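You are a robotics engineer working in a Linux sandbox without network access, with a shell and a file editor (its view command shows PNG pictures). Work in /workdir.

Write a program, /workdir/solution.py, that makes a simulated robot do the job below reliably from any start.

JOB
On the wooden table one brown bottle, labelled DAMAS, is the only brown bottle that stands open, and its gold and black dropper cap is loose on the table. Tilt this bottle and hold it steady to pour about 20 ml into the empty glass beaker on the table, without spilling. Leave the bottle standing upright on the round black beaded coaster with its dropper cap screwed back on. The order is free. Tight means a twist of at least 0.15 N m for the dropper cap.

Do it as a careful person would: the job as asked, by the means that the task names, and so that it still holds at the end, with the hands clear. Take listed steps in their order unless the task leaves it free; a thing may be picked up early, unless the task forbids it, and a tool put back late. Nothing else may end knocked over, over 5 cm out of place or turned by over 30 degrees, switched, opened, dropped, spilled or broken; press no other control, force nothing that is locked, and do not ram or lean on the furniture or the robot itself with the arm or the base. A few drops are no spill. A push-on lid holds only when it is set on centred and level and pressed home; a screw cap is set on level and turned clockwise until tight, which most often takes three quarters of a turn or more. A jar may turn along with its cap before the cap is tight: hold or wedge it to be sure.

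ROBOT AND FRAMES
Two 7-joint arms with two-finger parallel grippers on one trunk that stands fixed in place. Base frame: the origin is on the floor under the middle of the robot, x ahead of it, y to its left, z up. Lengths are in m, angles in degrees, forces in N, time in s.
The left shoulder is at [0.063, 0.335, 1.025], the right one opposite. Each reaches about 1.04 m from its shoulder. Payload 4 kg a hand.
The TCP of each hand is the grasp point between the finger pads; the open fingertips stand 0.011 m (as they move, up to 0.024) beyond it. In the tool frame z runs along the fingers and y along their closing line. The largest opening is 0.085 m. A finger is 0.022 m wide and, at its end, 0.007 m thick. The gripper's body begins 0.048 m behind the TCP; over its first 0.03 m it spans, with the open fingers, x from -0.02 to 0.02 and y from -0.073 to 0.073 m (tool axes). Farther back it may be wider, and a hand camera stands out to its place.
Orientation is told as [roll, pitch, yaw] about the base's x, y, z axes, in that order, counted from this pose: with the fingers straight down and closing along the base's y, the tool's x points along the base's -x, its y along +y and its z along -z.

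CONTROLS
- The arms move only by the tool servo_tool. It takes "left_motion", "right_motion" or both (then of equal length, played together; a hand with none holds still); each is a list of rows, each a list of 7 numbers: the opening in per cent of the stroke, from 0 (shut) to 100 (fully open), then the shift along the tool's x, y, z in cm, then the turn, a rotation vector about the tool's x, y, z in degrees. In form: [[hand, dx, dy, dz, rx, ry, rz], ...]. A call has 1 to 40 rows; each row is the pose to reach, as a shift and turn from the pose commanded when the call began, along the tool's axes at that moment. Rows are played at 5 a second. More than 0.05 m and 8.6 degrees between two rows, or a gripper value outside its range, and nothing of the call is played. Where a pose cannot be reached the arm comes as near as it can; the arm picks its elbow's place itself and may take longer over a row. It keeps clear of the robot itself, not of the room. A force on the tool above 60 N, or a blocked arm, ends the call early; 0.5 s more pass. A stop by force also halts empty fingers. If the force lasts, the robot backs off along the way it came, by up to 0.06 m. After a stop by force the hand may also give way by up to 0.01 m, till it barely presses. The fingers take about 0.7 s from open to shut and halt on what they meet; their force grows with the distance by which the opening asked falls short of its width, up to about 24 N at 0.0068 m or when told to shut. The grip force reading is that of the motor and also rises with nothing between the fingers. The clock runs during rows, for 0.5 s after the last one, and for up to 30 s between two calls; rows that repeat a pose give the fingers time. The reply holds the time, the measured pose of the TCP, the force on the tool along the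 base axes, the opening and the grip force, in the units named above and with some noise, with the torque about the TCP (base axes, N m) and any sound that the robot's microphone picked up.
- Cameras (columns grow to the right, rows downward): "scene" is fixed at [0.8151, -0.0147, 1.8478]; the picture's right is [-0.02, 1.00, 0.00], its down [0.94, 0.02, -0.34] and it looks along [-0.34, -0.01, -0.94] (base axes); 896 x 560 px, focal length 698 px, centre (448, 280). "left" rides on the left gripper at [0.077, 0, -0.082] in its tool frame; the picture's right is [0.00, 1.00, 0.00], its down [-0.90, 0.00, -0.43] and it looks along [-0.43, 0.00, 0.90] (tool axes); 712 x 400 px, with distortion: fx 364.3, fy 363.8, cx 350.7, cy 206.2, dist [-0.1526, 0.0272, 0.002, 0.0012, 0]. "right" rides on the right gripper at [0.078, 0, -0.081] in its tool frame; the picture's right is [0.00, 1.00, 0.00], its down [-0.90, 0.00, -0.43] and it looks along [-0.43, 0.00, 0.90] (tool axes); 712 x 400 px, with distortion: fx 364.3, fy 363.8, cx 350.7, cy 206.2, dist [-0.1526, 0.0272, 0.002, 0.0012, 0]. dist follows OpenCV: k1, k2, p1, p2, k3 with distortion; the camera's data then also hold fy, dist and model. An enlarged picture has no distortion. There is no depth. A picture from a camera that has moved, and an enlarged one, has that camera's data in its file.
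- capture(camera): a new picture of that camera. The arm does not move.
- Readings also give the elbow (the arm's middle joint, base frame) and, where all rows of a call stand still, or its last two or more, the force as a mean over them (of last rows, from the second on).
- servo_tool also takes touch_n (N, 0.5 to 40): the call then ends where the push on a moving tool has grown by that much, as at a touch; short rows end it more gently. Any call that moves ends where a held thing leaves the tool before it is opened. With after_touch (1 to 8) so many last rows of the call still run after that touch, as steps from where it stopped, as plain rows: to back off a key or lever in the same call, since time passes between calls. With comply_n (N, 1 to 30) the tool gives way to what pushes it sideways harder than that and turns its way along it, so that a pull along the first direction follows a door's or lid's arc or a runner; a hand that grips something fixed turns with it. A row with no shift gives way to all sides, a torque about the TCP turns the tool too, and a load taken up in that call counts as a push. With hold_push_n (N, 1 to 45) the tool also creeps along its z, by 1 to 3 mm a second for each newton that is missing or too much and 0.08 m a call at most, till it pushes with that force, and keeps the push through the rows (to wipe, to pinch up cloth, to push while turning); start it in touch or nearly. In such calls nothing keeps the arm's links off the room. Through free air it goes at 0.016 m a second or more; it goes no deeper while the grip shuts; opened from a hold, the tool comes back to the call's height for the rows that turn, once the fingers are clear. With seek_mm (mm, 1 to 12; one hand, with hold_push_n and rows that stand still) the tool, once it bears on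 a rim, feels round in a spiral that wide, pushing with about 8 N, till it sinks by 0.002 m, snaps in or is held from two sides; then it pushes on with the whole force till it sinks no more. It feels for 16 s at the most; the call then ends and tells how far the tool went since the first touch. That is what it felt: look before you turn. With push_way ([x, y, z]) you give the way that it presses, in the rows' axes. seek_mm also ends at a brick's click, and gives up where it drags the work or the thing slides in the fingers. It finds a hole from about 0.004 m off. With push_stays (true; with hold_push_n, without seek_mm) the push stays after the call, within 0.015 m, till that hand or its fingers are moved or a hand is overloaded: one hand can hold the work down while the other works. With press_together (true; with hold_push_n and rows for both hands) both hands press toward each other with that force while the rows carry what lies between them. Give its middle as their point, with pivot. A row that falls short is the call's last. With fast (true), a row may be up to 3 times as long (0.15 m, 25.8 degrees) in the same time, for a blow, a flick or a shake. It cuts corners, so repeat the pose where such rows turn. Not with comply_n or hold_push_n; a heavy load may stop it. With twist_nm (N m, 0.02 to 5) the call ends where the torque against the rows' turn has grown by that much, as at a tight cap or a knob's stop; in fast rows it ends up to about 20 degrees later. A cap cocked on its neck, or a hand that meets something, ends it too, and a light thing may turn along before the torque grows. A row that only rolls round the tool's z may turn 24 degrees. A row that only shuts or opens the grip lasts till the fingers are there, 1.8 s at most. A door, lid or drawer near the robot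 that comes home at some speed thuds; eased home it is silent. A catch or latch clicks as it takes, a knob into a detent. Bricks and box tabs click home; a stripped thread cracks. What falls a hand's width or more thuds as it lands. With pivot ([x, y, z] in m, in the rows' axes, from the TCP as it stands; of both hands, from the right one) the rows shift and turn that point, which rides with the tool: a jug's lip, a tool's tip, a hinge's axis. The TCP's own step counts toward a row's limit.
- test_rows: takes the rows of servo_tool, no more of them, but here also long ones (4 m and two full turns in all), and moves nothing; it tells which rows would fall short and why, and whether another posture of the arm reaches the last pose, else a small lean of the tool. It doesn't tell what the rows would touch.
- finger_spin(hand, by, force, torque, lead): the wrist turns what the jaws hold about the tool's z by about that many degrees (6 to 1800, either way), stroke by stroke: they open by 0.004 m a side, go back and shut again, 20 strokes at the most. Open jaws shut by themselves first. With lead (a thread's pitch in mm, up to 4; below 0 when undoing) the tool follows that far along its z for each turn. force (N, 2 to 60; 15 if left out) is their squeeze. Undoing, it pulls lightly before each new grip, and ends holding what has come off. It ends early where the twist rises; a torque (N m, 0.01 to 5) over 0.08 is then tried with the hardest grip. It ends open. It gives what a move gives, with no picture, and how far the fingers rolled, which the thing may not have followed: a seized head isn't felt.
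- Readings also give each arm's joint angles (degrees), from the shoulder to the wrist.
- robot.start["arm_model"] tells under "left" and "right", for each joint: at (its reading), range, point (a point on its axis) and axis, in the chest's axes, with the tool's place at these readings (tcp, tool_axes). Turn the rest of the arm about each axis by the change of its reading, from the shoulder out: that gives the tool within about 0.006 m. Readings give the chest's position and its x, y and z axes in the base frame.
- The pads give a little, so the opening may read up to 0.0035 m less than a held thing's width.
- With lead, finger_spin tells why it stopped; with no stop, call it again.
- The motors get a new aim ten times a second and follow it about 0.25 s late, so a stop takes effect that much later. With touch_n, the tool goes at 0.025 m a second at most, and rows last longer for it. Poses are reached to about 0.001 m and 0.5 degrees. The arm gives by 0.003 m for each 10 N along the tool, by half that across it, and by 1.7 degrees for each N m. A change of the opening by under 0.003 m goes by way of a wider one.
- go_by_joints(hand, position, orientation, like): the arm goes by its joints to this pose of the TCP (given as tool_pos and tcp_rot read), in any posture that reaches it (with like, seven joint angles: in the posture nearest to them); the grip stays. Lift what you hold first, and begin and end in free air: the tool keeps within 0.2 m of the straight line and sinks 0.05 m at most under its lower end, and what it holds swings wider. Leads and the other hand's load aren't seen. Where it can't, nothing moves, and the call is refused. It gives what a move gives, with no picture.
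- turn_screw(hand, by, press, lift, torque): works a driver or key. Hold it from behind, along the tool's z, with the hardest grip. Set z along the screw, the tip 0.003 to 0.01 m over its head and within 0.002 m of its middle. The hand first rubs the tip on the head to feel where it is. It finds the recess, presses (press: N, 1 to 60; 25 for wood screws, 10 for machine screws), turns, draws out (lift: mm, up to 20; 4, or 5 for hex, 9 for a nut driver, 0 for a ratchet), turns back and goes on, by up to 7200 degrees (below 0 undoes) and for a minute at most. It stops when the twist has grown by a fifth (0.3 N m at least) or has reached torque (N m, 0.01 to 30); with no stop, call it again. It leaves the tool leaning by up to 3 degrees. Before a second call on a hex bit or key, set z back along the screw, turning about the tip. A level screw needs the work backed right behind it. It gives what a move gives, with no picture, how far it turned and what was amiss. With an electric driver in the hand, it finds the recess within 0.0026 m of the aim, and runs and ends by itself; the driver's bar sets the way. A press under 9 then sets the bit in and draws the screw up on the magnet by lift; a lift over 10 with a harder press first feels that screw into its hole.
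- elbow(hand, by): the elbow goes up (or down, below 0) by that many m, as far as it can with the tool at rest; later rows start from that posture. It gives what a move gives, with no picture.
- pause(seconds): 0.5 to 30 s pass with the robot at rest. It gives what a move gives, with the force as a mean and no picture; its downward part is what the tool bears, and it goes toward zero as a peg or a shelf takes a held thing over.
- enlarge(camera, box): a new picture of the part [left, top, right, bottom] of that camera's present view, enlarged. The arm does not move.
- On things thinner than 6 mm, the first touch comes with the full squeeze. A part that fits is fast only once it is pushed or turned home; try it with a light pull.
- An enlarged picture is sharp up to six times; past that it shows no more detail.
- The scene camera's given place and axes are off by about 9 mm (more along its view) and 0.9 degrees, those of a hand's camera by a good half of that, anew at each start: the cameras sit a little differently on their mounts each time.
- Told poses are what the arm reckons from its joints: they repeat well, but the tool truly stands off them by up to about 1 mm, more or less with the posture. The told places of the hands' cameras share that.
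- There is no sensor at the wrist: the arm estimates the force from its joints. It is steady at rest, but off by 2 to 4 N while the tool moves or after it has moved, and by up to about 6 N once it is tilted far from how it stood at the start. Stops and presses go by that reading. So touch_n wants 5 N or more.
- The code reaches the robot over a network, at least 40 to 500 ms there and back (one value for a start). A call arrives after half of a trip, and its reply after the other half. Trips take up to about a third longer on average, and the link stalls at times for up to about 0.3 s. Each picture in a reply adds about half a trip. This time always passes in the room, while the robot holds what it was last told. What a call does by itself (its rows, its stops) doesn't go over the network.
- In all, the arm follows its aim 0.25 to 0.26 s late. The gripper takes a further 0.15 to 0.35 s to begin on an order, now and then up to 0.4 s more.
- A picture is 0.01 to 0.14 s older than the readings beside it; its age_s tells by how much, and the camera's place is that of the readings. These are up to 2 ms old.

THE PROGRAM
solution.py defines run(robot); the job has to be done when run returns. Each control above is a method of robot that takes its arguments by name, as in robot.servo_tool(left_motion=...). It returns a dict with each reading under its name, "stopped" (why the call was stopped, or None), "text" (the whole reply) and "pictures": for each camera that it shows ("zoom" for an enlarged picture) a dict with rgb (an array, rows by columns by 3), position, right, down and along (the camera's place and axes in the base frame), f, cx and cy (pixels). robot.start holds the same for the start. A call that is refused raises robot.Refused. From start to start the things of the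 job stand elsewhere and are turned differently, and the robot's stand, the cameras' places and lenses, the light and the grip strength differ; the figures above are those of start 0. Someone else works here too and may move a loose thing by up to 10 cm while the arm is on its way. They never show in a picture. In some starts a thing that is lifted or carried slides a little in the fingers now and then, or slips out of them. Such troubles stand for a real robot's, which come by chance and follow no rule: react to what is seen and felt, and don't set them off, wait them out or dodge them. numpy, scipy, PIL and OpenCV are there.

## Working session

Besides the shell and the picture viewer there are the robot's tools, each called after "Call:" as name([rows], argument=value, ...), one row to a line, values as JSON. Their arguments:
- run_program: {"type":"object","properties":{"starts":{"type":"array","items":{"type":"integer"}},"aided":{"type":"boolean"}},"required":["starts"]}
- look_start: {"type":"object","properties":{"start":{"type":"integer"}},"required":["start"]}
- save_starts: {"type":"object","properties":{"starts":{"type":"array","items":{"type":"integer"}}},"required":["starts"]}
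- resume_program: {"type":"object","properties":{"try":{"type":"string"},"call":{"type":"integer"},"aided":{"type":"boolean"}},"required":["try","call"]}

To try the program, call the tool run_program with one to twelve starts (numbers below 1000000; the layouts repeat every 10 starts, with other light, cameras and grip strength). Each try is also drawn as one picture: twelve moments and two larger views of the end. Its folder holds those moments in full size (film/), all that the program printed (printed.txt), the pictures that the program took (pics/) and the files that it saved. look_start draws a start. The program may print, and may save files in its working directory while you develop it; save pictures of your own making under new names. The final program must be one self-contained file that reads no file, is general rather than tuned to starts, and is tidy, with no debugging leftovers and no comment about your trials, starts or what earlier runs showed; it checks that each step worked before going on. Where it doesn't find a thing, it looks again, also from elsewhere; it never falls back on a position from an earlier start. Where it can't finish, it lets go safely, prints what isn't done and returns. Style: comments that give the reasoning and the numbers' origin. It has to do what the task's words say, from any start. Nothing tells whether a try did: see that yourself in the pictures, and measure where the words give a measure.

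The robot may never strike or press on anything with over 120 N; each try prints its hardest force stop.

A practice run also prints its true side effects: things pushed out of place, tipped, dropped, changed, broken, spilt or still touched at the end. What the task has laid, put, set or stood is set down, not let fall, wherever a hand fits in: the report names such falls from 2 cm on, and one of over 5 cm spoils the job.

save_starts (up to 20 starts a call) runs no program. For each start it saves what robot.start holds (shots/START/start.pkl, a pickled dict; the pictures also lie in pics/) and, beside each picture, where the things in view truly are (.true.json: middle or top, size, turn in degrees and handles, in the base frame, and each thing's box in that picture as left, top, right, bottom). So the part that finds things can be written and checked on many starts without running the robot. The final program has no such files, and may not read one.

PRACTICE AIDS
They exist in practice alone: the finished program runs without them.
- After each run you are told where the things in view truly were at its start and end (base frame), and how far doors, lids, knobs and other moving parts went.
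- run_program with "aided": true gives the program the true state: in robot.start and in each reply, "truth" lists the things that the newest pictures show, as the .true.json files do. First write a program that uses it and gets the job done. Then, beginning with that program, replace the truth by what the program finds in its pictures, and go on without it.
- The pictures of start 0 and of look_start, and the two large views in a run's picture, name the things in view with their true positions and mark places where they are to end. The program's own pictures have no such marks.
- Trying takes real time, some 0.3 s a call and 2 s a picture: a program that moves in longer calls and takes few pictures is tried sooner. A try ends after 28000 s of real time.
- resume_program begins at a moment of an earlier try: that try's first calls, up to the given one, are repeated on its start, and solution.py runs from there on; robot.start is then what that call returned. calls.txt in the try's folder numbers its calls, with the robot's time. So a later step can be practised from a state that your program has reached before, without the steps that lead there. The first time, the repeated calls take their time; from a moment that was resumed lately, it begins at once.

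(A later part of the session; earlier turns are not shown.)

View /tmp/w/a.png

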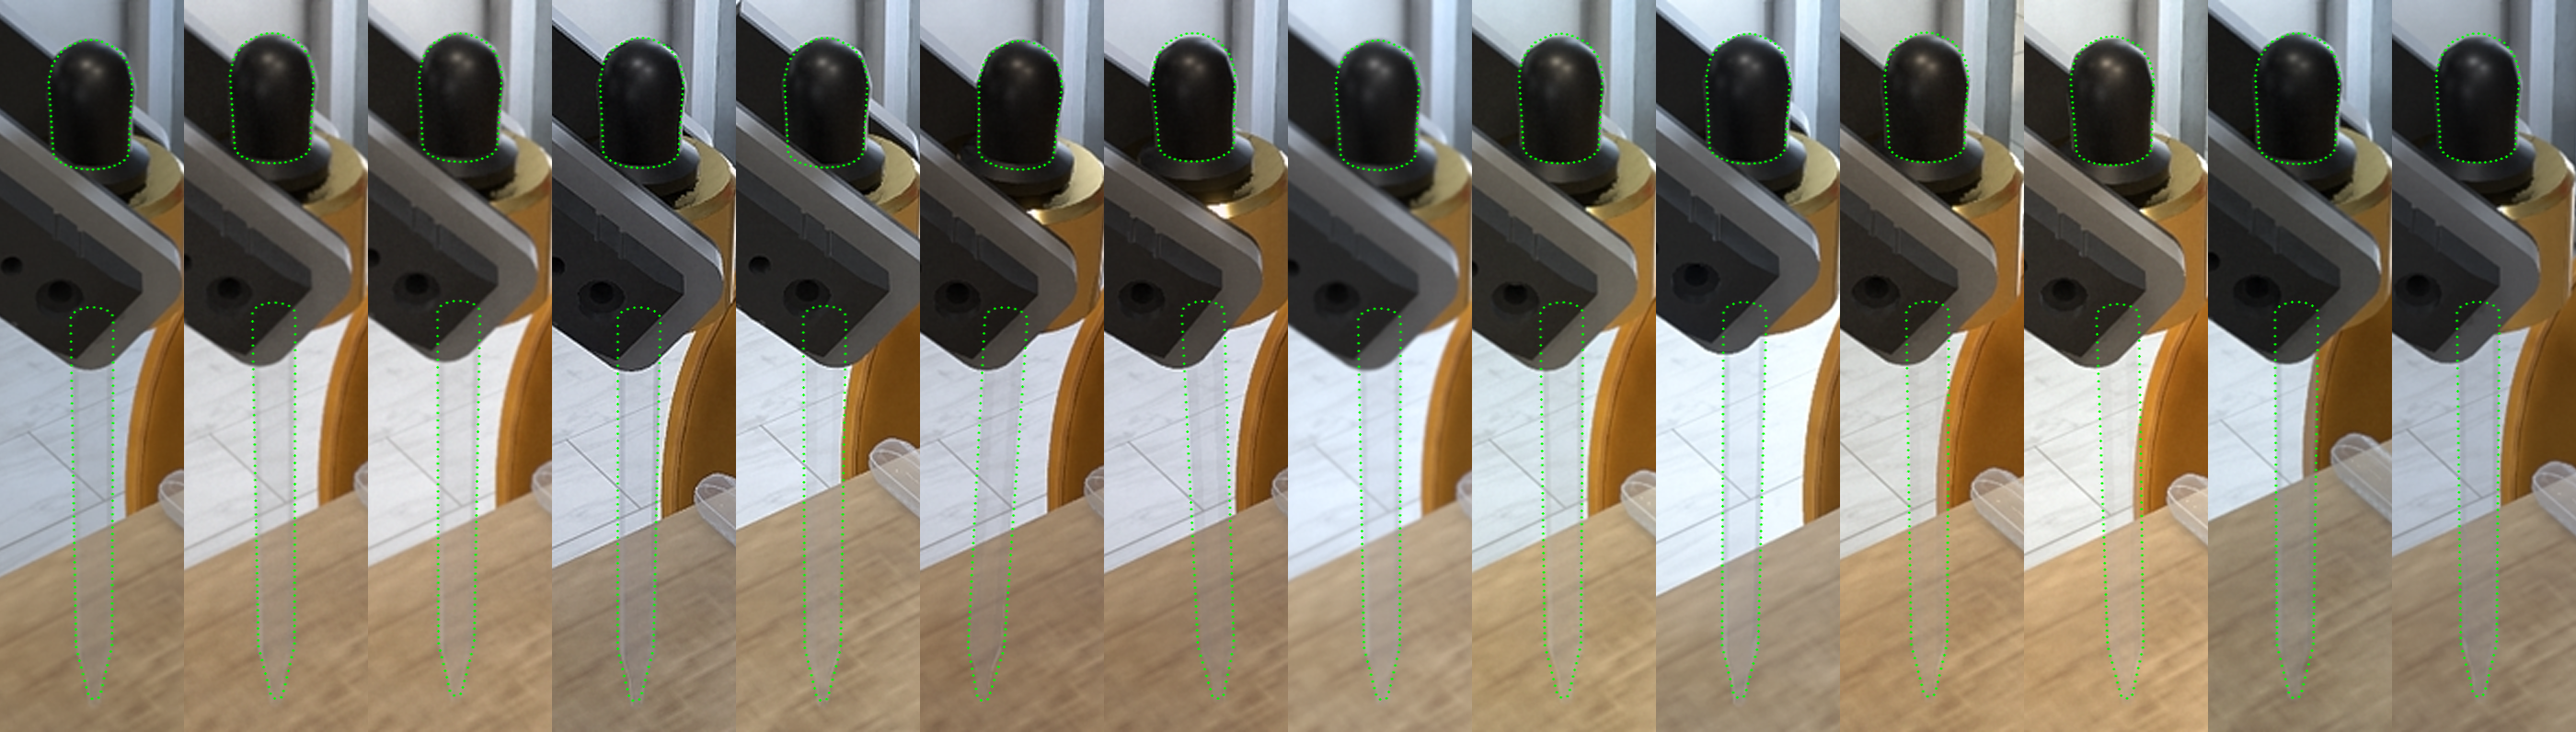

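```bash
cd /workdir; ls; ls dev dev/src runs | head -100; wc -l dev/src/*; cat dev/src/00_head.py dev/src/10_geom.py dev/src/20_shapes.py
```

```text
dev
pics
runs
shots
solution.py
start0
dev:
base.py
build.py
e1.py
e2.py
e3.py
e4.py
e5.py
e6.py
kin.py
mock.py
model.py
mont.py
shapefit.py
spy.py
src
src_v1
src_v2
src_v3
sub.py
util.py
vis.py

dev/src:
00_head.py
10_geom.py
20_shapes.py
30_view.py
40_overhead.py
50_hand.py
60_bench.py
70_gauge.py
80_job.py
90_run.py

runs:
002_start0
003_start0
004_start0
005_start0
006_start0
007_start0
008_start0
009_start0
010_start0
011_start1
011_start5
012_start10
012_start11
012_start12
012_start13
012_start14
012_start15
013_start10
013_start14
013_start15
013_start16
013_start17
013_start18
013_start19
013_start23
014_start20
014_start21
014_start22
014_start24
014_start25
014_start26
014_start27
014_start28
014_start29
014_start31
014_start32
014_start33
015_start24
015_start28
015_start34
015_start35
015_start36
015_start37
015_start38
015_start39
015_start40
015_start41
015_start42
015_start43
    7 dev/src/00_head.py
   76 dev/src/10_geom.py
   61 dev/src/20_shapes.py
  162 dev/src/30_view.py
   95 dev/src/40_overhead.py
  193 dev/src/50_hand.py
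  182 dev/src/60_bench.py
  125 dev/src/70_gauge.py
  456 dev/src/80_job.py
   14 dev/src/90_run.py
 1371 total
"""Pours 20 ml from the open dropper bottle into the beaker, caps it and stands it on the coaster.

The scene camera gives rough places. The hands' cameras then match the outlines of the things from
close by, read the level in the beaker and watch for things that slide in the fingers or get moved.
Lengths are in m and angles in degrees unless a comment says otherwise.
"""

import cv2
import numpy as np
from scipy.spatial.transform import Rotation

X, Y, Z = np.eye(3)


# ---------------------------------------------------------------- geometry

def turn(axis, degrees):
    """Matrix of a turn about a unit axis."""
    return Rotation.from_rotvec(np.radians(degrees) * np.asarray(axis, float)).as_matrix()


def bearing(heading):
    """Level unit vector, heading degrees to the left of straight ahead."""
    return turn(Z, heading) @ X


def heading_of(vector):
    return np.degrees(np.arctan2(vector[1], vector[0]))


def attitude(heading, pitch, roll=0.0):
    """Tool axes with the fingers along heading and pitch degrees below level.

    Roll 0 has the hand's camera on top and roll +-180 underneath.
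    """
    level = np.column_stack([Z, -Y, X])
    return turn(Z, heading) @ turn(Y, pitch) @ level @ turn(Z, roll)


def angle_between(a, b):
    return np.degrees(np.arccos(np.clip(a @ b / np.linalg.norm(a) / np.linalg.norm(b), -1, 1)))


def apart(a, b):
    """Distance as seen from above."""
    return float(np.hypot(a[0] - b[0], a[1] - b[1]))


class Pose:
    """A place and three axes (the columns of a matrix); a @ b chains two of them."""

    def __init__(self, at=(0, 0, 0), axes=None):
        self.at = np.array(at, float)
        self.axes = np.eye(3) if axes is None else axes

    def __matmul__(self, other):
        return Pose(self.carry(other.at), self.axes @ other.axes)

    def __add__(self, shift):
        return Pose(self.at + shift, self.axes)

    def carry(self, points):
        return np.asarray(points, float) @ self.axes.T + self.at

    def inverse(self):
        return Pose(-self.at @ self.axes, self.axes.T)

    def backed(self, distance):
        """Drawn back along its own z."""
        return self + -distance * self.axes[:, 2]

    def turned(self, rotation, pivot):
        return Pose(pivot + rotation @ (self.at - pivot), rotation @ self.axes)

    def toward(self, other, part):
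        swing = Rotation.from_matrix(other.axes @ self.axes.T).as_rotvec()
        return Pose(self.at + part * (other.at - self.at),
                    Rotation.from_rotvec(part * swing).as_matrix() @ self.axes)

    def degrees_to(self, other):
        return np.degrees(Rotation.from_matrix(other.axes @ self.axes.T).magnitude())


# ---------------------------------------------------------------- shapes

# A shape is a list of convex parts, each a cloud of points and a tint. The tint weighs the
# colour change from inside the part to outside it; with all zeros any change counts.
DARK = np.ones(3) / 3
ANY = np.zeros(3)
MILKY = -Z


def lathe(*profile):
    """Points on a body that is round about z, from (height, radius) pairs in mm."""
    angle = np.radians(np.arange(0, 360, 7.5))
    ring = np.column_stack([np.cos(angle), np.sin(angle), 0 * angle])
    return np.vstack([radius * ring + height * Z for height, radius in profile]) / 1000


def pad_shape():
    """Both open fingers in the tool frame: the dark rubber and the pale edge of its backing."""
    angle = np.radians(np.arange(0, 91, 15))
    corner = np.column_stack([6 + 5 * np.cos(angle), 6 + 5 * np.sin(angle)])
    rim = np.vstack([[11, -26.3], corner])
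    shape = []
    for side in (1, -1):
        for edge, faces, tint in ((np.vstack([rim, rim * [-1, 1]]), (42.55, 44.0), DARK),
                                  (rim[:5], (44.0, 49.05), ANY)):
            shape.append((np.array([[x, side * y, z] for x, z in edge for y in faces]) / 1000, tint))
    return shape


PADS = pad_shape()

# Sizes of the four things, measured in close-ups (m).
BOTTLE_RADIUS, BOTTLE_HEIGHT, NECK_RADIUS, SHOULDER_HEIGHT = 0.024, 0.127, 0.0093, 0.103
BEAKER_RADIUS, BEAKER_HEIGHT = 0.027, 0.073
COASTER_RADIUS, COASTER_HEIGHT, COASTER_FLOOR = 0.0625, 0.021, 0.010
COLLAR_RADIUS, TUBE_RADIUS, TUBE_LENGTH = 0.0145, 0.0033, 0.101

# Standing things have their origin in the middle of the foot. The cap has it in the middle of
# the gold collar, with z toward the bulb.
NECK = (lathe((108.5, 9.25), (127, 9.25)), DARK)
SHOULDER = (lathe((99.7, 23.8), (102.7, 23.1), (104.7, 21), (106.7, 16), (108.5, 9.25)), DARK)
LABEL = (lathe((6.3, 23.8), (99.7, 23.8)), ANY)
BULB = (lathe((12.5, 5.4), (23.3, 5.8), (25.4, 5.3), (27.2, 4.1), (28.4, 2.2), (28.8, 0.1)), DARK)
FLANGE = (lathe((9, 8.25), (12, 8.25)), DARK)
COLLAR = (lathe((-10.1, 14.55), (9.1, 14.55), (10.1, 13.5)), ANY)
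TUBE = (lathe((-16, 3.3), (-87.5, 3.3), (-100.6, 1.1)), MILKY)

# Heights of the collar's middle over the bottle's foot: resting on the thread, and screwed home.
SEATED, TIGHT = 0.1245, 0.1203
SHAPES = {
    "bottle": [NECK, SHOULDER, LABEL],
    "cap": [BULB, FLANGE, COLLAR, TUBE],
    "capped bottle": [SHOULDER, LABEL, *((cloud + TIGHT * Z, tint) for cloud, tint in (BULB, FLANGE, COLLAR))],
    "coaster": [(lathe((0, 53), (3, 58), (10, 60.5), (17, 58), (20, 53)), DARK)],
}
# As an obstacle each thing is an upright post (radius, height), the lying cap a row of them.
POSTS = {"bottle": (BOTTLE_RADIUS, BOTTLE_HEIGHT), "capped bottle": (BOTTLE_RADIUS, TIGHT + 0.03),
         "beaker": (BEAKER_RADIUS, BEAKER_HEIGHT), "coaster": (COASTER_RADIUS, COASTER_HEIGHT),
         "cap": (COLLAR_RADIUS, 2 * COLLAR_RADIUS)}
```

```bash
cd /workdir; cat dev/src/30_view.py dev/src/40_overhead.py
```

```text
# ---------------------------------------------------------------- pictures

class View:
    """A picture with its camera, whose pose is the told one unless a better one is given."""

    def __init__(self, picture, camera=None):
        self.rgb = picture["rgb"].astype(np.float32)
        self.size = np.array(self.rgb.shape[1::-1])
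        axes = np.column_stack([picture[name] for name in ("right", "down", "along")])
        self.camera = camera or Pose(picture["position"], axes)
        self.focal = np.array([picture["f"], picture.get("fy") or picture["f"]])
        self.centre = np.array([picture["cx"], picture["cy"]])
        self.dist = picture.get("dist")

    def rays(self, points):
        """Points as directions (x / z, y / z) in the camera's axes."""
        local = (np.asarray(points) - self.camera.at) @ self.camera.axes
        return local[..., :2] / np.maximum(local[..., 2:], 0.01)

    def pixels(self, points):
        ray = self.rays(points)
        if self.dist is not None:
            k1, k2, p1, p2, k3 = self.dist
            # The lens formula folds back far outside the picture, hence the clip.
            x, y = np.moveaxis(np.clip(ray, -1.6, 1.6), -1, 0)
            rr = x * x + y * y
            gain = 1 + rr * (k1 + rr * (k2 + rr * k3))
            ray = np.stack([x * gain + 2 * p1 * x * y + p2 * (rr + 2 * x * x),
                            y * gain + 2 * p2 * x * y + p1 * (rr + 2 * y * y)], -1)
        return self.centre + self.focal * ray

    def scale(self, point):
        """Pixels per metre at a point."""
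        return self.focal[0] / max((point - self.camera.at) @ self.camera.axes[:, 2], 0.01)

    def shows(self, pixels, margin=3):
        return np.all((pixels > margin) & (pixels < self.size - margin), axis=-1)

    def sample(self, pixels, blur=0.0):
        """Colours at a two-dimensional array of pixel places."""
        image = cv2.GaussianBlur(self.rgb, (0, 0), blur) if blur else self.rgb
        return cv2.remap(image, (pixels - 0.5).astype(np.float32), None, cv2.INTER_LINEAR,
                         borderMode=cv2.BORDER_REPLICATE)


class Outline:
    """Points along the edge of each convex part of a shape, as one view sees it at a pose."""

    def __init__(self, view, shape, pose, spacing=3.0):
        points, normals, tints, parts = [], [], [], []
        for number, (cloud, tint) in enumerate(shape):
            hull = cv2.convexHull(view.rays(pose.carry(cloud)).astype(np.float32),
                                  returnPoints=False)[:, 0]
            loop = cloud[np.append(hull, hull[0])]
            way = np.linalg.norm(np.diff(view.rays(pose.carry(loop)), axis=0), axis=1)
            way = np.append(0, np.cumsum(way)) * view.focal[0]
            stops = np.linspace(0, way[-1], int(np.clip(way[-1] / spacing, 24, 120)) * 4 + 1)
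            dense = np.column_stack([np.interp(stops, way, column) for column in loop.T])
            seen = view.pixels(pose.carry(dense))
            along = seen[3::4] - seen[1::4]
            along /= np.linalg.norm(along, axis=1, keepdims=True) + 1e-9
            points.append(dense[2::4])
            normals.append(np.column_stack([along[:, 1], -along[:, 0]]))
            tints.append(np.tile(tint, (len(along), 1)))
            parts.append(np.full(len(along), number))
        self.points, self.normals = np.vstack(points), np.vstack(normals)
        self.tints, self.parts = np.vstack(tints), np.concatenate(parts)

    def steps(self, outside, inside):
        """Contrast across the edge, relative to the brightness there, in each part's own sense."""
        change = (outside - inside) / ((outside + inside).mean(-1, keepdims=True) + 30)
        signed = (change * self.tints[:, None]).sum(-1)
        either = np.abs(change).mean(-1)
        return np.where(self.tints.any(axis=1)[:, None], signed, either)


def grid(reach, pitch, *axes):
    """All shifts up to reach along these axes, pitch apart."""
    ticks = np.arange(-round(reach / pitch), round(reach / pitch) + 1) * pitch
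    return np.stack(np.meshgrid(*[ticks] * len(axes)), -1).reshape(-1, len(axes)) @ np.array(axes)


def middle_in_view(view, shape, pose):
    """The point to turn a shape about, so that a turn doesn't also shift what is seen of it."""
    points = pose.carry(Outline(view, shape, pose, spacing=12.0).points)
    return np.average(points, axis=0, weights=view.shows(view.pixels(points)) + 1e-6)


def search(view, shape, pose, shifts, gap):
    """The shift of pose at which the outline has the most contrast; gap (pixels) is the leeway."""
    edge = Outline(view, shape, pose, spacing=6.0)
    pixels = view.pixels(pose.carry(edge.points)[:, None] + shifts)
    across = gap * edge.normals[:, None]
    steps = edge.steps(view.sample(pixels + across, gap / 2), view.sample(pixels - across, gap / 2))
    # The tanh keeps a few harsh edges from outvoting a whole faint outline.
    score = (np.tanh(steps / 0.2) * view.shows(pixels)).mean(axis=0)
    return pose + shifts[score.argmax()], score.max()


def refine(view, shape, pose, shifts=(), turns=(), reaches=(6, 4, 2.5, 2), faint=0.08):
    """Draws the outline onto the nearest edges by shifting and turning the pose along given axes.

    Returns the pose and, for each part, the share of its outline in view that lies on an edge.
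    A step of less than faint hardly counts as an edge.
    """
    pivot = middle_in_view(view, shape, pose)

    def moved(amounts):
        spin = np.array(amounts[len(shifts):]) @ np.reshape(turns, (-1, 3))
        return (pose.turned(Rotation.from_rotvec(spin).as_matrix(), pivot)
                + np.array(amounts[:len(shifts)]) @ np.reshape(shifts, (-1, 3)))

    for reach in reaches:
        edge = Outline(view, shape, pose)
        pixels = view.pixels(pose.carry(edge.points))
        ticks = np.arange(-reach - 1.5, reach + 1.6, 0.5)
        line = view.sample(pixels[:, None] + ticks[:, None] * edge.normals[:, None], 0.7)
        change = line[:, 4:] - line[:, :-4]
        level = line.mean(axis=1, keepdims=True)
        steps = edge.steps(level + change / 2, level - change / 2)
        row, peak = np.arange(len(steps)), steps[:, 1:-1].argmax(axis=1) + 1
        before, top, after = steps[row, peak - 1], steps[row, peak], steps[row, peak + 1]
        summit = (top >= before) & (top >= after) & view.shows(pixels)
        offset = ticks[2:-2][peak] + summit * 0.25 * (after - before) / np.maximum(
            2 * top - before - after, 1e-6)
        weight = summit * np.clip(top / faint, 0, 1) ** 2
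        slopes = np.column_stack([
            ((view.pixels(moved(nudge).carry(edge.points)) - pixels) * edge.normals).sum(1) / 1e-4
            for nudge in 1e-4 * np.eye(len(shifts) + len(turns))])
        # One pixel's worth of damping per 10 mm or 0.1 rad holds what the picture can't tell.
        damping = np.diag([1e4] * len(shifts) + [1e2] * len(turns))
        miss = offset
        for width in reach * np.array([2, 1, 0.5, 0.35, 0.25, 0.25]):
            trust = weight / (1 + (miss / width) ** 2) ** 2
            amounts = np.linalg.solve(slopes.T * trust @ slopes + damping, slopes.T * trust @ offset)
            miss = offset - slopes @ amounts
        pose = moved(amounts)
    # The shapes are true to about 0.4 mm, which in a close view is more than a pixel.
    hits = weight * (np.abs(miss) < max(1, 0.0004 * view.scale(pose.at)))
    shown = view.shows(pixels)
    return pose, np.bincount(edge.parts, hits) / np.maximum(np.bincount(edge.parts, shown), 12)


def fit(view, shape, guess, reach, shifts, hinge=Z, swing=0, loose=False):
    """Looks for a shape up to reach from guess along two axes and swing degrees about a hinge.

    The search goes from coarse to fine and ends with refine; loose frees the third shift there.
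    """
    pivot = middle_in_view(view, shape, guess)
    scale, notch = view.scale(pivot), 4
    while True:
        pitch = max(reach / 12, 2 / scale)
        angles = np.arange(-(swing // notch), swing // notch + 1) * notch
        guess, _ = max((search(view, shape, guess.turned(turn(hinge, angle), pivot),
                               grid(reach, pitch, *shifts), max(2, 0.8 * pitch * scale))
                        for angle in angles), key=lambda found: found[1])
        if pitch * scale < 4:
            return refine(view, shape, guess, (X, Y, Z) if loose else shifts, [hinge] if swing else [])
        pivot = middle_in_view(view, shape, guess)
        reach, swing, notch = 2 * pitch, min(swing, notch), notch / 2


class Overhead:
    """The scene picture redrawn as a plan of all that the arms can reach, 1 mm to a pixel."""

    CORNER = np.array([0.40, -0.60])
    SIZE = (600, 1200)

    def __init__(self, view, table):
        self.view, self.table = view, table
        plan, seen = self.plan(0.0)
        # The wood is warmer in colour than the floor under any light; the chairs are warmer still.
        warmth = cv2.GaussianBlur(plan[..., 0] - plan[..., 2], (0, 0), 3)
        lit = seen & (plan.mean(-1) > np.median(plan.mean(-1)[seen]) - 0.5)
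        floor, wood = np.percentile(warmth[lit], [10, 75])
        for _ in range(5):
            warm = warmth > (floor + wood) / 2
            floor, wood = np.median(warmth[lit & ~warm]), np.median(warmth[lit & warm])
        bare = (lit & (np.abs(warmth - wood) < 0.55 * (wood - floor))).astype(np.uint8)
        bare = cv2.morphologyEx(bare, cv2.MORPH_OPEN, np.ones((9, 9), np.uint8))
        _, patches, stats, _ = cv2.connectedComponentsWithStats(bare)
        self.bare = (patches == 1 + stats[1:, cv2.CC_STAT_AREA].argmax()).astype(np.uint8)
        self.top = cv2.fillConvexPoly(np.zeros_like(bare), cv2.convexHull(cv2.findNonZero(self.bare)), 1)
        self.wood = np.median(plan[self.bare > 0], axis=0)

    def place(self, row, column, height=0.0):
        return np.stack(np.broadcast_arrays(self.CORNER[0] + row / 1000, self.CORNER[1] + column / 1000,
                                            self.table + height), -1)

    def plan(self, height):
        """Log colours on the level plane this far above the table, and where it is in view."""
        pixels = self.view.pixels(self.place(*np.indices(self.SIZE), height))
        return np.log(self.view.sample(pixels) + 8), self.view.shows(pixels)

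    @staticmethod
    def ring(inner, outer):
        reach = int(outer) + 1
        radius = np.hypot(*np.mgrid[-reach:reach + 1, -reach:reach + 1])
        return ((radius >= inner) & (radius <= outer)).astype(np.uint8)

    def around(self, image, inner, outer):
        """Mean over a ring (radii in mm) about each pixel."""
        ring = self.ring(inner, outer)
        return cv2.filter2D(image, -1, ring / ring.sum())

    def find(self, name, hands):
        """The pose of a thing on the table and how well it matches (about 1 at best).

        hands are points on the robot: its black grippers must not pass for a dark thing.
        """
        height = {"bottle": SHOULDER_HEIGHT, "capped bottle": SHOULDER_HEIGHT, "beaker": BEAKER_HEIGHT,
                  "coaster": COASTER_FLOOR, "cap": COLLAR_RADIUS}[name]
        plan, seen = self.plan(height)
        tone = (plan - self.wood).astype(np.float32)
        grey = tone.mean(-1)
        dark = np.clip(-grey / 0.4 - 0.75, 0, 1)
        # The collar is gold with pale streaks.
        gold = np.clip((tone[..., 1] - tone[..., 2]) / 0.12 - 0.5, 0, 1)
        gold = cv2.morphologyEx(gold, cv2.MORPH_CLOSE, np.ones((11, 11), np.uint8))
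        if name == "coaster":
            score = self.around(dark, 0, 55) - self.around(dark, 67, 77)
        elif name in ("bottle", "capped bottle"):
            glass = dark if name == "bottle" else np.maximum(dark, gold)
            score = self.around(glass, 0, 21) - self.around(glass, 28, 36)
        elif name == "cap":
            # The bulb is a dark blob 20 mm from the collar's middle.
            bulb = self.around(dark, 0, 7) - self.around(dark, 11, 17)
            score = np.minimum(self.around(gold, 0, 15) - self.around(gold, 20, 28),
                               cv2.dilate(bulb, self.ring(17, 23)))
        else:
            # From above the glass shows only by its rim, a dark line 2 mm wide.
            line = cv2.morphologyEx(cv2.GaussianBlur(grey, (0, 0), 0.7), cv2.MORPH_BLACKHAT,
                                    np.ones((7, 7), np.uint8))
            line = np.clip(line / 0.25, 0, 1)
            score = (self.around(line, 24.5, 26.5) - self.around(line, 29, 33) / 2
                     - self.around(line, 18, 22) / 2 - self.around(dark, 0, 20))
        eye, free = self.view.camera.at, self.top.copy()
        rays = hands[hands[:, 2] < eye[2] - 0.02] - eye
        cast = eye + rays * (self.table + height - eye[2]) / rays[:, 2:]
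        for row, column in np.round((cast[:, :2] - self.CORNER) * 1000).astype(int):
            free[max(row, 0):max(row + 1, 0), max(column, 0):max(column + 1, 0)] = 0
        allowed = seen & (cv2.erode(free, self.ring(0, 12)) > 0)
        row, column = np.unravel_index(np.where(allowed, score, -1).argmax(), self.SIZE)
        pose, match = Pose(self.place(row, column)), score[row, column]
        if name == "cap":
            heading = max(range(0, 360, 3), key=lambda heading: cv2.getRectSubPix(
                bulb, (1, 1), tuple(([row, column] + 20 * bearing(heading)[:2])[::-1]))[0, 0])
            pose = Pose(pose.at + COLLAR_RADIUS * Z, turn(Z, heading) @ turn(Y, 90))
        return pose, float(match) if allowed[row, column] else 0.0

    def open_places(self, margin):
        """Places on the table, 10 mm apart, with nothing but bare wood within margin."""
        room = cv2.distanceTransform(np.pad(self.bare, 1), cv2.DIST_L2, 5)[1:-1, 1:-1]
        rows, columns = np.nonzero(room[::10, ::10] > 1000 * margin)
        return self.place(10 * rows, 10 * columns)
```

```bash
cd /workdir; cat dev/src/50_hand.py dev/src/60_bench.py
```

```text
# ---------------------------------------------------------------- hands

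class Unfinished(Exception):
    """A step of the job can't be completed."""


class Slipped(Exception):
    """What a hand holds has slid too far in its fingers, or has left them."""

    def __init__(self, hand):
        super().__init__(f"the {hand.holds} has slipped in the {hand.name} hand")
        self.hand = hand


def box(x, y, z):
    """Points about 12 mm apart on the faces of a box, from its limits in mm."""
    ticks = [np.linspace(low, high, int(high - low) // 12 + 2) for low, high in (x, y, z)]
    points = np.stack(np.meshgrid(*ticks), -1).reshape(-1, 3)
    return points[np.isin(points[:, 0], x) | np.isin(points[:, 1], y) | np.isin(points[:, 2], z)] / 1000


# The hand's motor block, camera and wrist in its tool frame.
BODY = np.vstack([box((-55, 55), (-20, 20), (-115, -75)), box((55, 95), (-45, 45), (-110, -78)),
                  box((-42, 75), (-45, 45), (-310, -115))])
WRIST = 0.31                # from the TCP back to the wrist's joints
STRETCH = (0.243, 0.735)    # least and greatest distance from shoulder to wrist, by the arm's model
STROKE = 0.085
UPENDED = np.diag([-1.0, 1.0, -1.0])    # the tool's axes at a roll, pitch and yaw of 0
# Metres and degrees to a row; servo_tool takes up to 0.05 and 8.6.
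BRISK, CAREFUL, SLOW = (0.04, 7.0), (0.025, 5.0), (0.012, 3.0)


def route(start, stops, pace):
    """One pose to a row from start through the stops, easing in and out."""
    poses = [start, *stops]
    marks = np.cumsum([0] + [max(np.linalg.norm(b.at - a.at) / pace[0], a.degrees_to(b) / pace[1], 1e-6)
                             for a, b in zip(poses, poses[1:])])
    count = int(np.ceil(marks[-1])) + 2
    speed = np.minimum(np.minimum(np.arange(count) + 1, count - np.arange(count)), 3)
    path = []
    for mark in marks[-1] * np.cumsum(speed) / speed.sum():
        leg = min(np.searchsorted(marks, mark), len(stops)) - 1
        path.append(poses[leg].toward(poses[leg + 1], (mark - marks[leg]) / (marks[leg + 1] - marks[leg])))
    return path


class Hand:
    """One arm with its gripper and camera. Both hands share the dict of latest readings."""

    def __init__(self, robot, name, readings):
        self.robot, self.name, self.readings = robot, name, readings
        self.side = 1 if name == "left" else -1     # the arms are mirror images
        self.shoulder = np.array([0.063, 0.335 * self.side, 1.025])
        self.opening = 100.0
        self.mount = None                    # the camera's pose in the tool frame
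        self.holds, self.load = None, None   # the held thing's name and its pose in the tool frame
        self.first_load, self.grip_width = None, 0.0    # how that was when the fingers shut

    def call(self, control, **arguments):
        reply = getattr(self.robot, control)(**arguments)
        self.readings.update(reply)
        return reply

    def reading(self, what):
        return self.readings[f"{self.name}_{what}"]

    @property
    def pose(self):
        axes = Rotation.from_euler("xyz", self.reading("tcp_rot"), degrees=True).as_matrix()
        return Pose(self.reading("tool_pos"), axes @ UPENDED)

    def slack(self, pose):
        """How far the wrist is from the nearer end of its reach at this pose."""
        stretch = np.linalg.norm(pose.backed(WRIST).at - self.shoulder)
        return min(stretch - STRETCH[0], STRETCH[1] - stretch)

    def bulk(self, emptied=False):
        """Points on the hand and on what it holds, or on the wide open hand, in the tool frame."""
        half = 500 * (STROKE if emptied else self.reading("width"))
        side = np.vstack([box((-11, 11), (half, half + 16), (-30, 24)),
                          box((-20, 20), (0, 56 + 0.4 * half), (-90, -30))])
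        load = [self.load.carry(cloud[::4]) for cloud, _ in SHAPES.get(self.holds, []) if not emptied]
        return np.vstack([BODY, side, side * [1, -1, 1], *load])

    def play(self, rows, **options):
        """Plays rows of (shift in cm, turn in degrees); returns why they were stopped, if so."""
        rows = [[self.opening, *map(float, row)] for row in rows]
        stopped = self.call("servo_tool", **{f"{self.name}_motion": rows}, **options)["stopped"]
        if stopped and self.holds:
            # If the stop was for a lost load, the fingers need a moment to shut on nothing.
            self.call("pause", seconds=0.5)
        self.feel()
        return stopped

    def feel(self):
        """Raises Slipped, once, when the fingers have shut further than their load allows."""
        if self.holds and self.reading("width") < self.grip_width - 0.005:
            self.grip_width = 0.0
            raise Slipped(self)

    def follow(self, path, **options):
        # 22 rows at the briskest pace turn less than 180 degrees, where rotation vectors wrap.
        for first in range(0, len(path), 22):
            back = self.pose.inverse()
            steps = [back @ pose for pose in path[first:first + 22]]
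            stopped = self.play([[*100 * step.at, *Rotation.from_matrix(step.axes).as_rotvec(degrees=True)]
                                 for step in steps], **options)
            if stopped:
                return stopped
        return None

    def go(self, *stops, pace=BRISK, rest=1):
        """Moves through the stops, and rests there for some rows so that the arm has settled."""
        for _ in range(2):
            stopped = self.follow(route(self.pose, stops, pace) + [stops[-1]] * rest)
            if np.linalg.norm(self.pose.at - stops[-1].at) < 0.004 and self.pose.degrees_to(stops[-1]) < 2:
                return
            if stopped:
                break
            stops = stops[-1:]
        raise Unfinished(f"the {self.name} hand can't get to {stops[-1].at.round(3)} ({stopped})")

    def change_posture(self, pose, joints):
        """Goes to a pose in free air, in the posture nearest to these joint angles."""
        angles = Rotation.from_matrix(pose.axes @ UPENDED).as_euler("xyz", degrees=True)
        try:
            self.call("go_by_joints", hand=self.name, position=pose.at.tolist(),
                      orientation=angles.tolist(), like=joints)
        except self.robot.Refused:
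            self.roll_for(pose.axes)
        self.go(pose)

    def press_down(self, depth):
        """Sinks by up to depth, 10 mm a second; true if it met something on the way."""
        start = self.pose
        # 6 N is just above the error of the force estimate while the arm moves.
        return bool(self.follow([start + -sunk * Z for sunk in np.arange(0.002, depth + 0.001, 0.002)],
                                touch_n=6))

    def twist_to(self, axes):
        """The roll that leaves only a swing to these axes, the way that the last joint allows."""
        *_, z, w = Rotation.from_matrix(self.pose.axes.T @ axes).as_quat()
        joint = self.side * self.reading("joint angles")[6]
        return (joint + 2 * np.degrees(np.arctan2(z, w)) + 180) % 360 - 180 - joint

    def roll_for(self, axes):
        degrees = self.twist_to(axes)
        calls = int(abs(degrees) // 170) + 1
        for _ in range(calls if abs(degrees) > 20 else 0):
            ticks = np.linspace(0, degrees / calls, int(abs(degrees) / calls // 22) + 2)
            self.play([[0, 0, 0, 0, 0, tick] for tick in (*ticks[1:], ticks[-1])])

    def open_to(self, width):
        self.opening, self.holds = 100 * width / STROKE, None
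        self.play([[0] * 6])

    def grasp(self, name, pose):
        """Shuts on a thing at this pose; true if the fingers stop at its width."""
        self.open_to(0)
        # The opening reads up to 3.5 mm short, since the pads give.
        if not -0.007 < self.reading("width") - 2 * POSTS[name][0] < 0.003:
            return False
        load = self.pose.inverse() @ pose
        self.first_load = self.load = Pose(load.at * [1, 0, 1], load.axes)    # the fingers centre it
        self.holds, self.grip_width = name, self.reading("width")
        return True

    def looking_from(self, eye, axes):
        """The pose with these axes that has the camera at eye."""
        return Pose(eye - axes @ self.mount.at, axes)

    def view(self):
        return View(self.call("capture", camera=self.name)["pictures"][self.name], self.pose @ self.mount)

    def close_up(self, view, points):
        """An enlarged picture of the part of view that holds these points."""
        pixels = view.pixels(points)
        limits = np.clip([pixels.min(axis=0) - 8, pixels.max(axis=0) + 8], 0, view.size).astype(int)
        reply = self.call("enlarge", camera=self.name, box=limits.ravel().tolist())
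        return View(reply["pictures"]["zoom"], view.camera)

    def calibrate(self, picture):
        """Finds how the camera really sits from where the open fingers show in its picture."""
        view, tool = View(picture), self.pose
        right, down, along = view.camera.axes.T
        seen, _ = search(view, PADS, tool, grid(0.012, 0.0015, right, down, 2 * along), 3)
        seen, support = refine(view, PADS, seen, view.camera.axes.T, view.camera.axes.T, (6, 5, 4, 3, 2, 2))
        found = support.mean() > 0.4
        self.mount = (seen if found else tool).inverse() @ view.camera
        return found



# ---------------------------------------------------------------- the table

TRIES = 4
# The least match in a plan that counts as found.
LEAST_MATCH = {"bottle": 0.55, "capped bottle": 0.5, "beaker": 0.3, "coaster": 0.6, "cap": 0.45}

# Two postures of the left arm: its hand's axes and the joint angles from which the moves that
# follow stay inside the joints' ranges. The camera is on top in the first, underneath in the second.
LOOKOUT = (attitude(-25, 48), [-65, 45, -134, 88, 58, 85, -28])
WATCH = (attitude(-55, 45, 180), [7, -8, 13, 89, -20, 63, -124])


def points_of(name, pose):
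    return pose.carry(np.vstack([cloud for cloud, _ in SHAPES[name]]))


def best_fit(fits, least):
    """Of fits from ever wider searches the nearest, unless a wider one is clearly better.

    None if less than the share least of its outline lies on edges.
    """
    best, share = None, -1
    for pose, support in fits:
        if support.mean() > share + 0.05:
            best, share = pose, support.mean()
    return best if share > least else None


class Bench:
    """The two hands, what is known of the table, and the ways to look and move over it."""

    def __init__(self, robot):
        self.robot = robot
        readings = dict(robot.start)
        self.left, self.right = Hand(robot, "left", readings), Hand(robot, "right", readings)
        self.table = 0.94           # a first guess; the first close look at the bottle measures it
        self.scene_error = None     # what that same look adds to the scene camera's places
        self.things = {}

    def hand_points(self):
        return np.vstack([hand.pose.carry(hand.bulk()) for hand in (self.left, self.right)])

    def raise_left(self, posture, y=0.28):
        """Takes the left hand high before the table, where its arm is free to change its posture."""
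        left, (axes, joints) = self.left, posture
        goal = Pose([0.50, y, self.table + 0.32], axes)
        self.travel(left, goal @ Pose(axes=turn(Z, -left.twist_to(axes))))
        left.change_posture(goal, joints)

    def look_down(self, y=0.28):
        """A plan of the table from the left hand's camera."""
        self.raise_left(LOOKOUT, y)
        return Overhead(self.left.view(), self.table)

    def note(self, plan, names, error=0.0):
        """Takes the places of these things from a plan; returns those that it doesn't show."""
        missing = []
        for name in names:
            pose, match = plan.find(name, self.hand_points())
            if match > LEAST_MATCH[name]:
                self.things[name] = pose + error
            else:
                missing.append(name)
        return missing

    def survey(self, *names):
        """Finds things from above: with the scene camera, and else with the left hand's."""
        picture = self.robot.capture(camera="scene")["pictures"]["scene"]
        error = np.zeros(3) if self.scene_error is None else self.scene_error
        names = self.note(Overhead(View(picture), self.table), names, error)
        for y in (0.28, 0.1):
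            if names and not self.left.holds:
                names = self.note(self.look_down(y), names)
        if names:
            raise Unfinished(f"can't find the {' and the '.join(names)}")

    def sight(self, hand, name, sharp=False):
        """Measures a thing on the table with a hand's camera; false if it isn't seen.

        With sharp, an enlarged picture settles the last millimetre.
        """
        view, shape = hand.view(), SHAPES[name]
        swing = 16 if name == "cap" else 0
        least = 0.25 if name == "coaster" else 0.32     # its beads leave the outline ragged
        # First within the scene camera's error, then as far as someone may have moved it.
        pose = best_fit([fit(view, shape, self.things[name], reach, (X, Y), Z, swing)
                         for reach in (0.01, 0.035, 0.12)], least)
        if pose is None:
            return False
        if sharp:
            view = hand.close_up(view, points_of(name, pose))
            pose, _ = refine(view, shape, pose, (X, Y), [Z] if swing else [])
        if self.scene_error is None:
            pose, _ = refine(view, shape, pose, (X, Y, Z), reaches=(6, 5, 4, 3, 2, 2))
            self.scene_error = (pose.at - self.things[name].at) * [1, 1, 0]
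            shift = self.scene_error + (pose.at[2] - self.table) * Z
            self.things = {other: place + shift for other, place in self.things.items()}
            self.table = pose.at[2]
        self.things[name] = pose
        return True

    def check_load(self, hand):
        """Measures with the right camera how a held thing sits in the fingers; false if unseen."""
        view, tool, shape = self.right.view(), hand.pose, SHAPES[hand.holds]
        x, y, z = tool.axes.T
        own = hand is self.right
        # Between two flat pads it can only shift along them or swing about the closing line.
        pose = best_fit([fit(view, shape, tool @ hand.load, reach, (x, z), y, swing, loose=own)
                         for reach, swing in ((0.003, 0), (0.03, 0), (0.02, 20))], 0.25)
        if pose is None:
            return False
        if not own:
            view = self.right.close_up(view, points_of(hand.holds, pose))
            pose, _ = refine(view, shape, pose, (x, z), [y])
        # A change within the fit's own scatter of 3 mm would only make the hand twitch.
        change = points_of(hand.holds, pose) - points_of(hand.holds, tool @ hand.load)
        if not own or np.linalg.norm(change, axis=1).max() > 0.003:
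            hand.load = tool.inverse() @ pose
        return True

    def inspect(self, hand):
        """Follows a small slide of the held thing, and raises Slipped for one that spoils the grip."""
        hand.feel()
        if self.check_load(hand):
            slide = np.linalg.norm(hand.load.inverse().at - hand.first_load.inverse().at)
            if slide < 0.012 and angle_between(hand.load.axes[:, 2], hand.first_load.axes[:, 2]) < 10:
                return
        raise Slipped(hand)

    def clearance(self, hand, poses, spare=(), emptied=False):
        """The least gap between a hand with its load and the table or the things on it."""
        bulk = hand.bulk(emptied)
        points = np.vstack([pose.carry(bulk) for pose in poses])
        gap = points[:, 2].min() - self.table
        for name, pose in self.things.items():
            if name in (*spare, self.left.holds, self.right.holds):
                continue
            radius, top = POSTS[name]
            for along in (0.015, -0.015, -0.05, -0.085) if name == "cap" else (0,):
                side = np.linalg.norm(points[:, :2] - pose.carry(along * Z)[:2], axis=1) - radius
                gap = min(gap, np.maximum(side, points[:, 2] - pose.at[2] - top).min())
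        return gap

    def travel(self, hand, goal, pace=BRISK):
        """Goes to a pose on the lowest way that keeps 20 mm from everything, or as much as its ends do."""
        start = hand.pose
        need = min(0.02, self.clearance(hand, [start, goal]) - 0.002)
        for top in min(start.at[2], goal.at[2]) + np.arange(0, 0.25, 0.025):
            stops = [pose + max(top - pose.at[2], 0) * Z for pose in (start, goal)] + [goal]
            if self.clearance(hand, route(start, stops, CAREFUL)) > need:
                break
        hand.go(*stops, pace=pace)

    def choose(self, hand, ways, spare=()):
        """Of several ways (lists of poses), best liked first, the first with room and reach enough."""
        def merit(way):
            return min(self.clearance(hand, way, spare), *(hand.slack(pose) for pose in way), 0.018)

        return max(ways, key=lambda way: round(merit(way), 3))

    def close_in(self, hand, name, plan, sharp=False, pace=BRISK):
        """Takes a hand toward a thing and looks at it on the way, since it may be moved meanwhile.

        plan() gives the poses to look from and, last, the goal. Returns the goal as the last look
        has placed it.
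        """
        for _ in range(TRIES):
            *stations, goal = [self.things[name].inverse() @ pose for pose in plan()]
            for station in stations:
                expected = self.things[name]
                self.travel(hand, expected @ station, pace)
                if not self.sight(hand, name, sharp and station is stations[-1]):
                    hand.go(hand.pose.backed(0.05) + 0.05 * Z)
                    self.survey(name)
                    break
                if apart(expected.at, self.things[name].at) > (0.01 if station is stations[-1] else 0.04):
                    break
            else:
                return self.things[name] @ goal
        raise Unfinished(f"can't get a steady look at the {name}")
```

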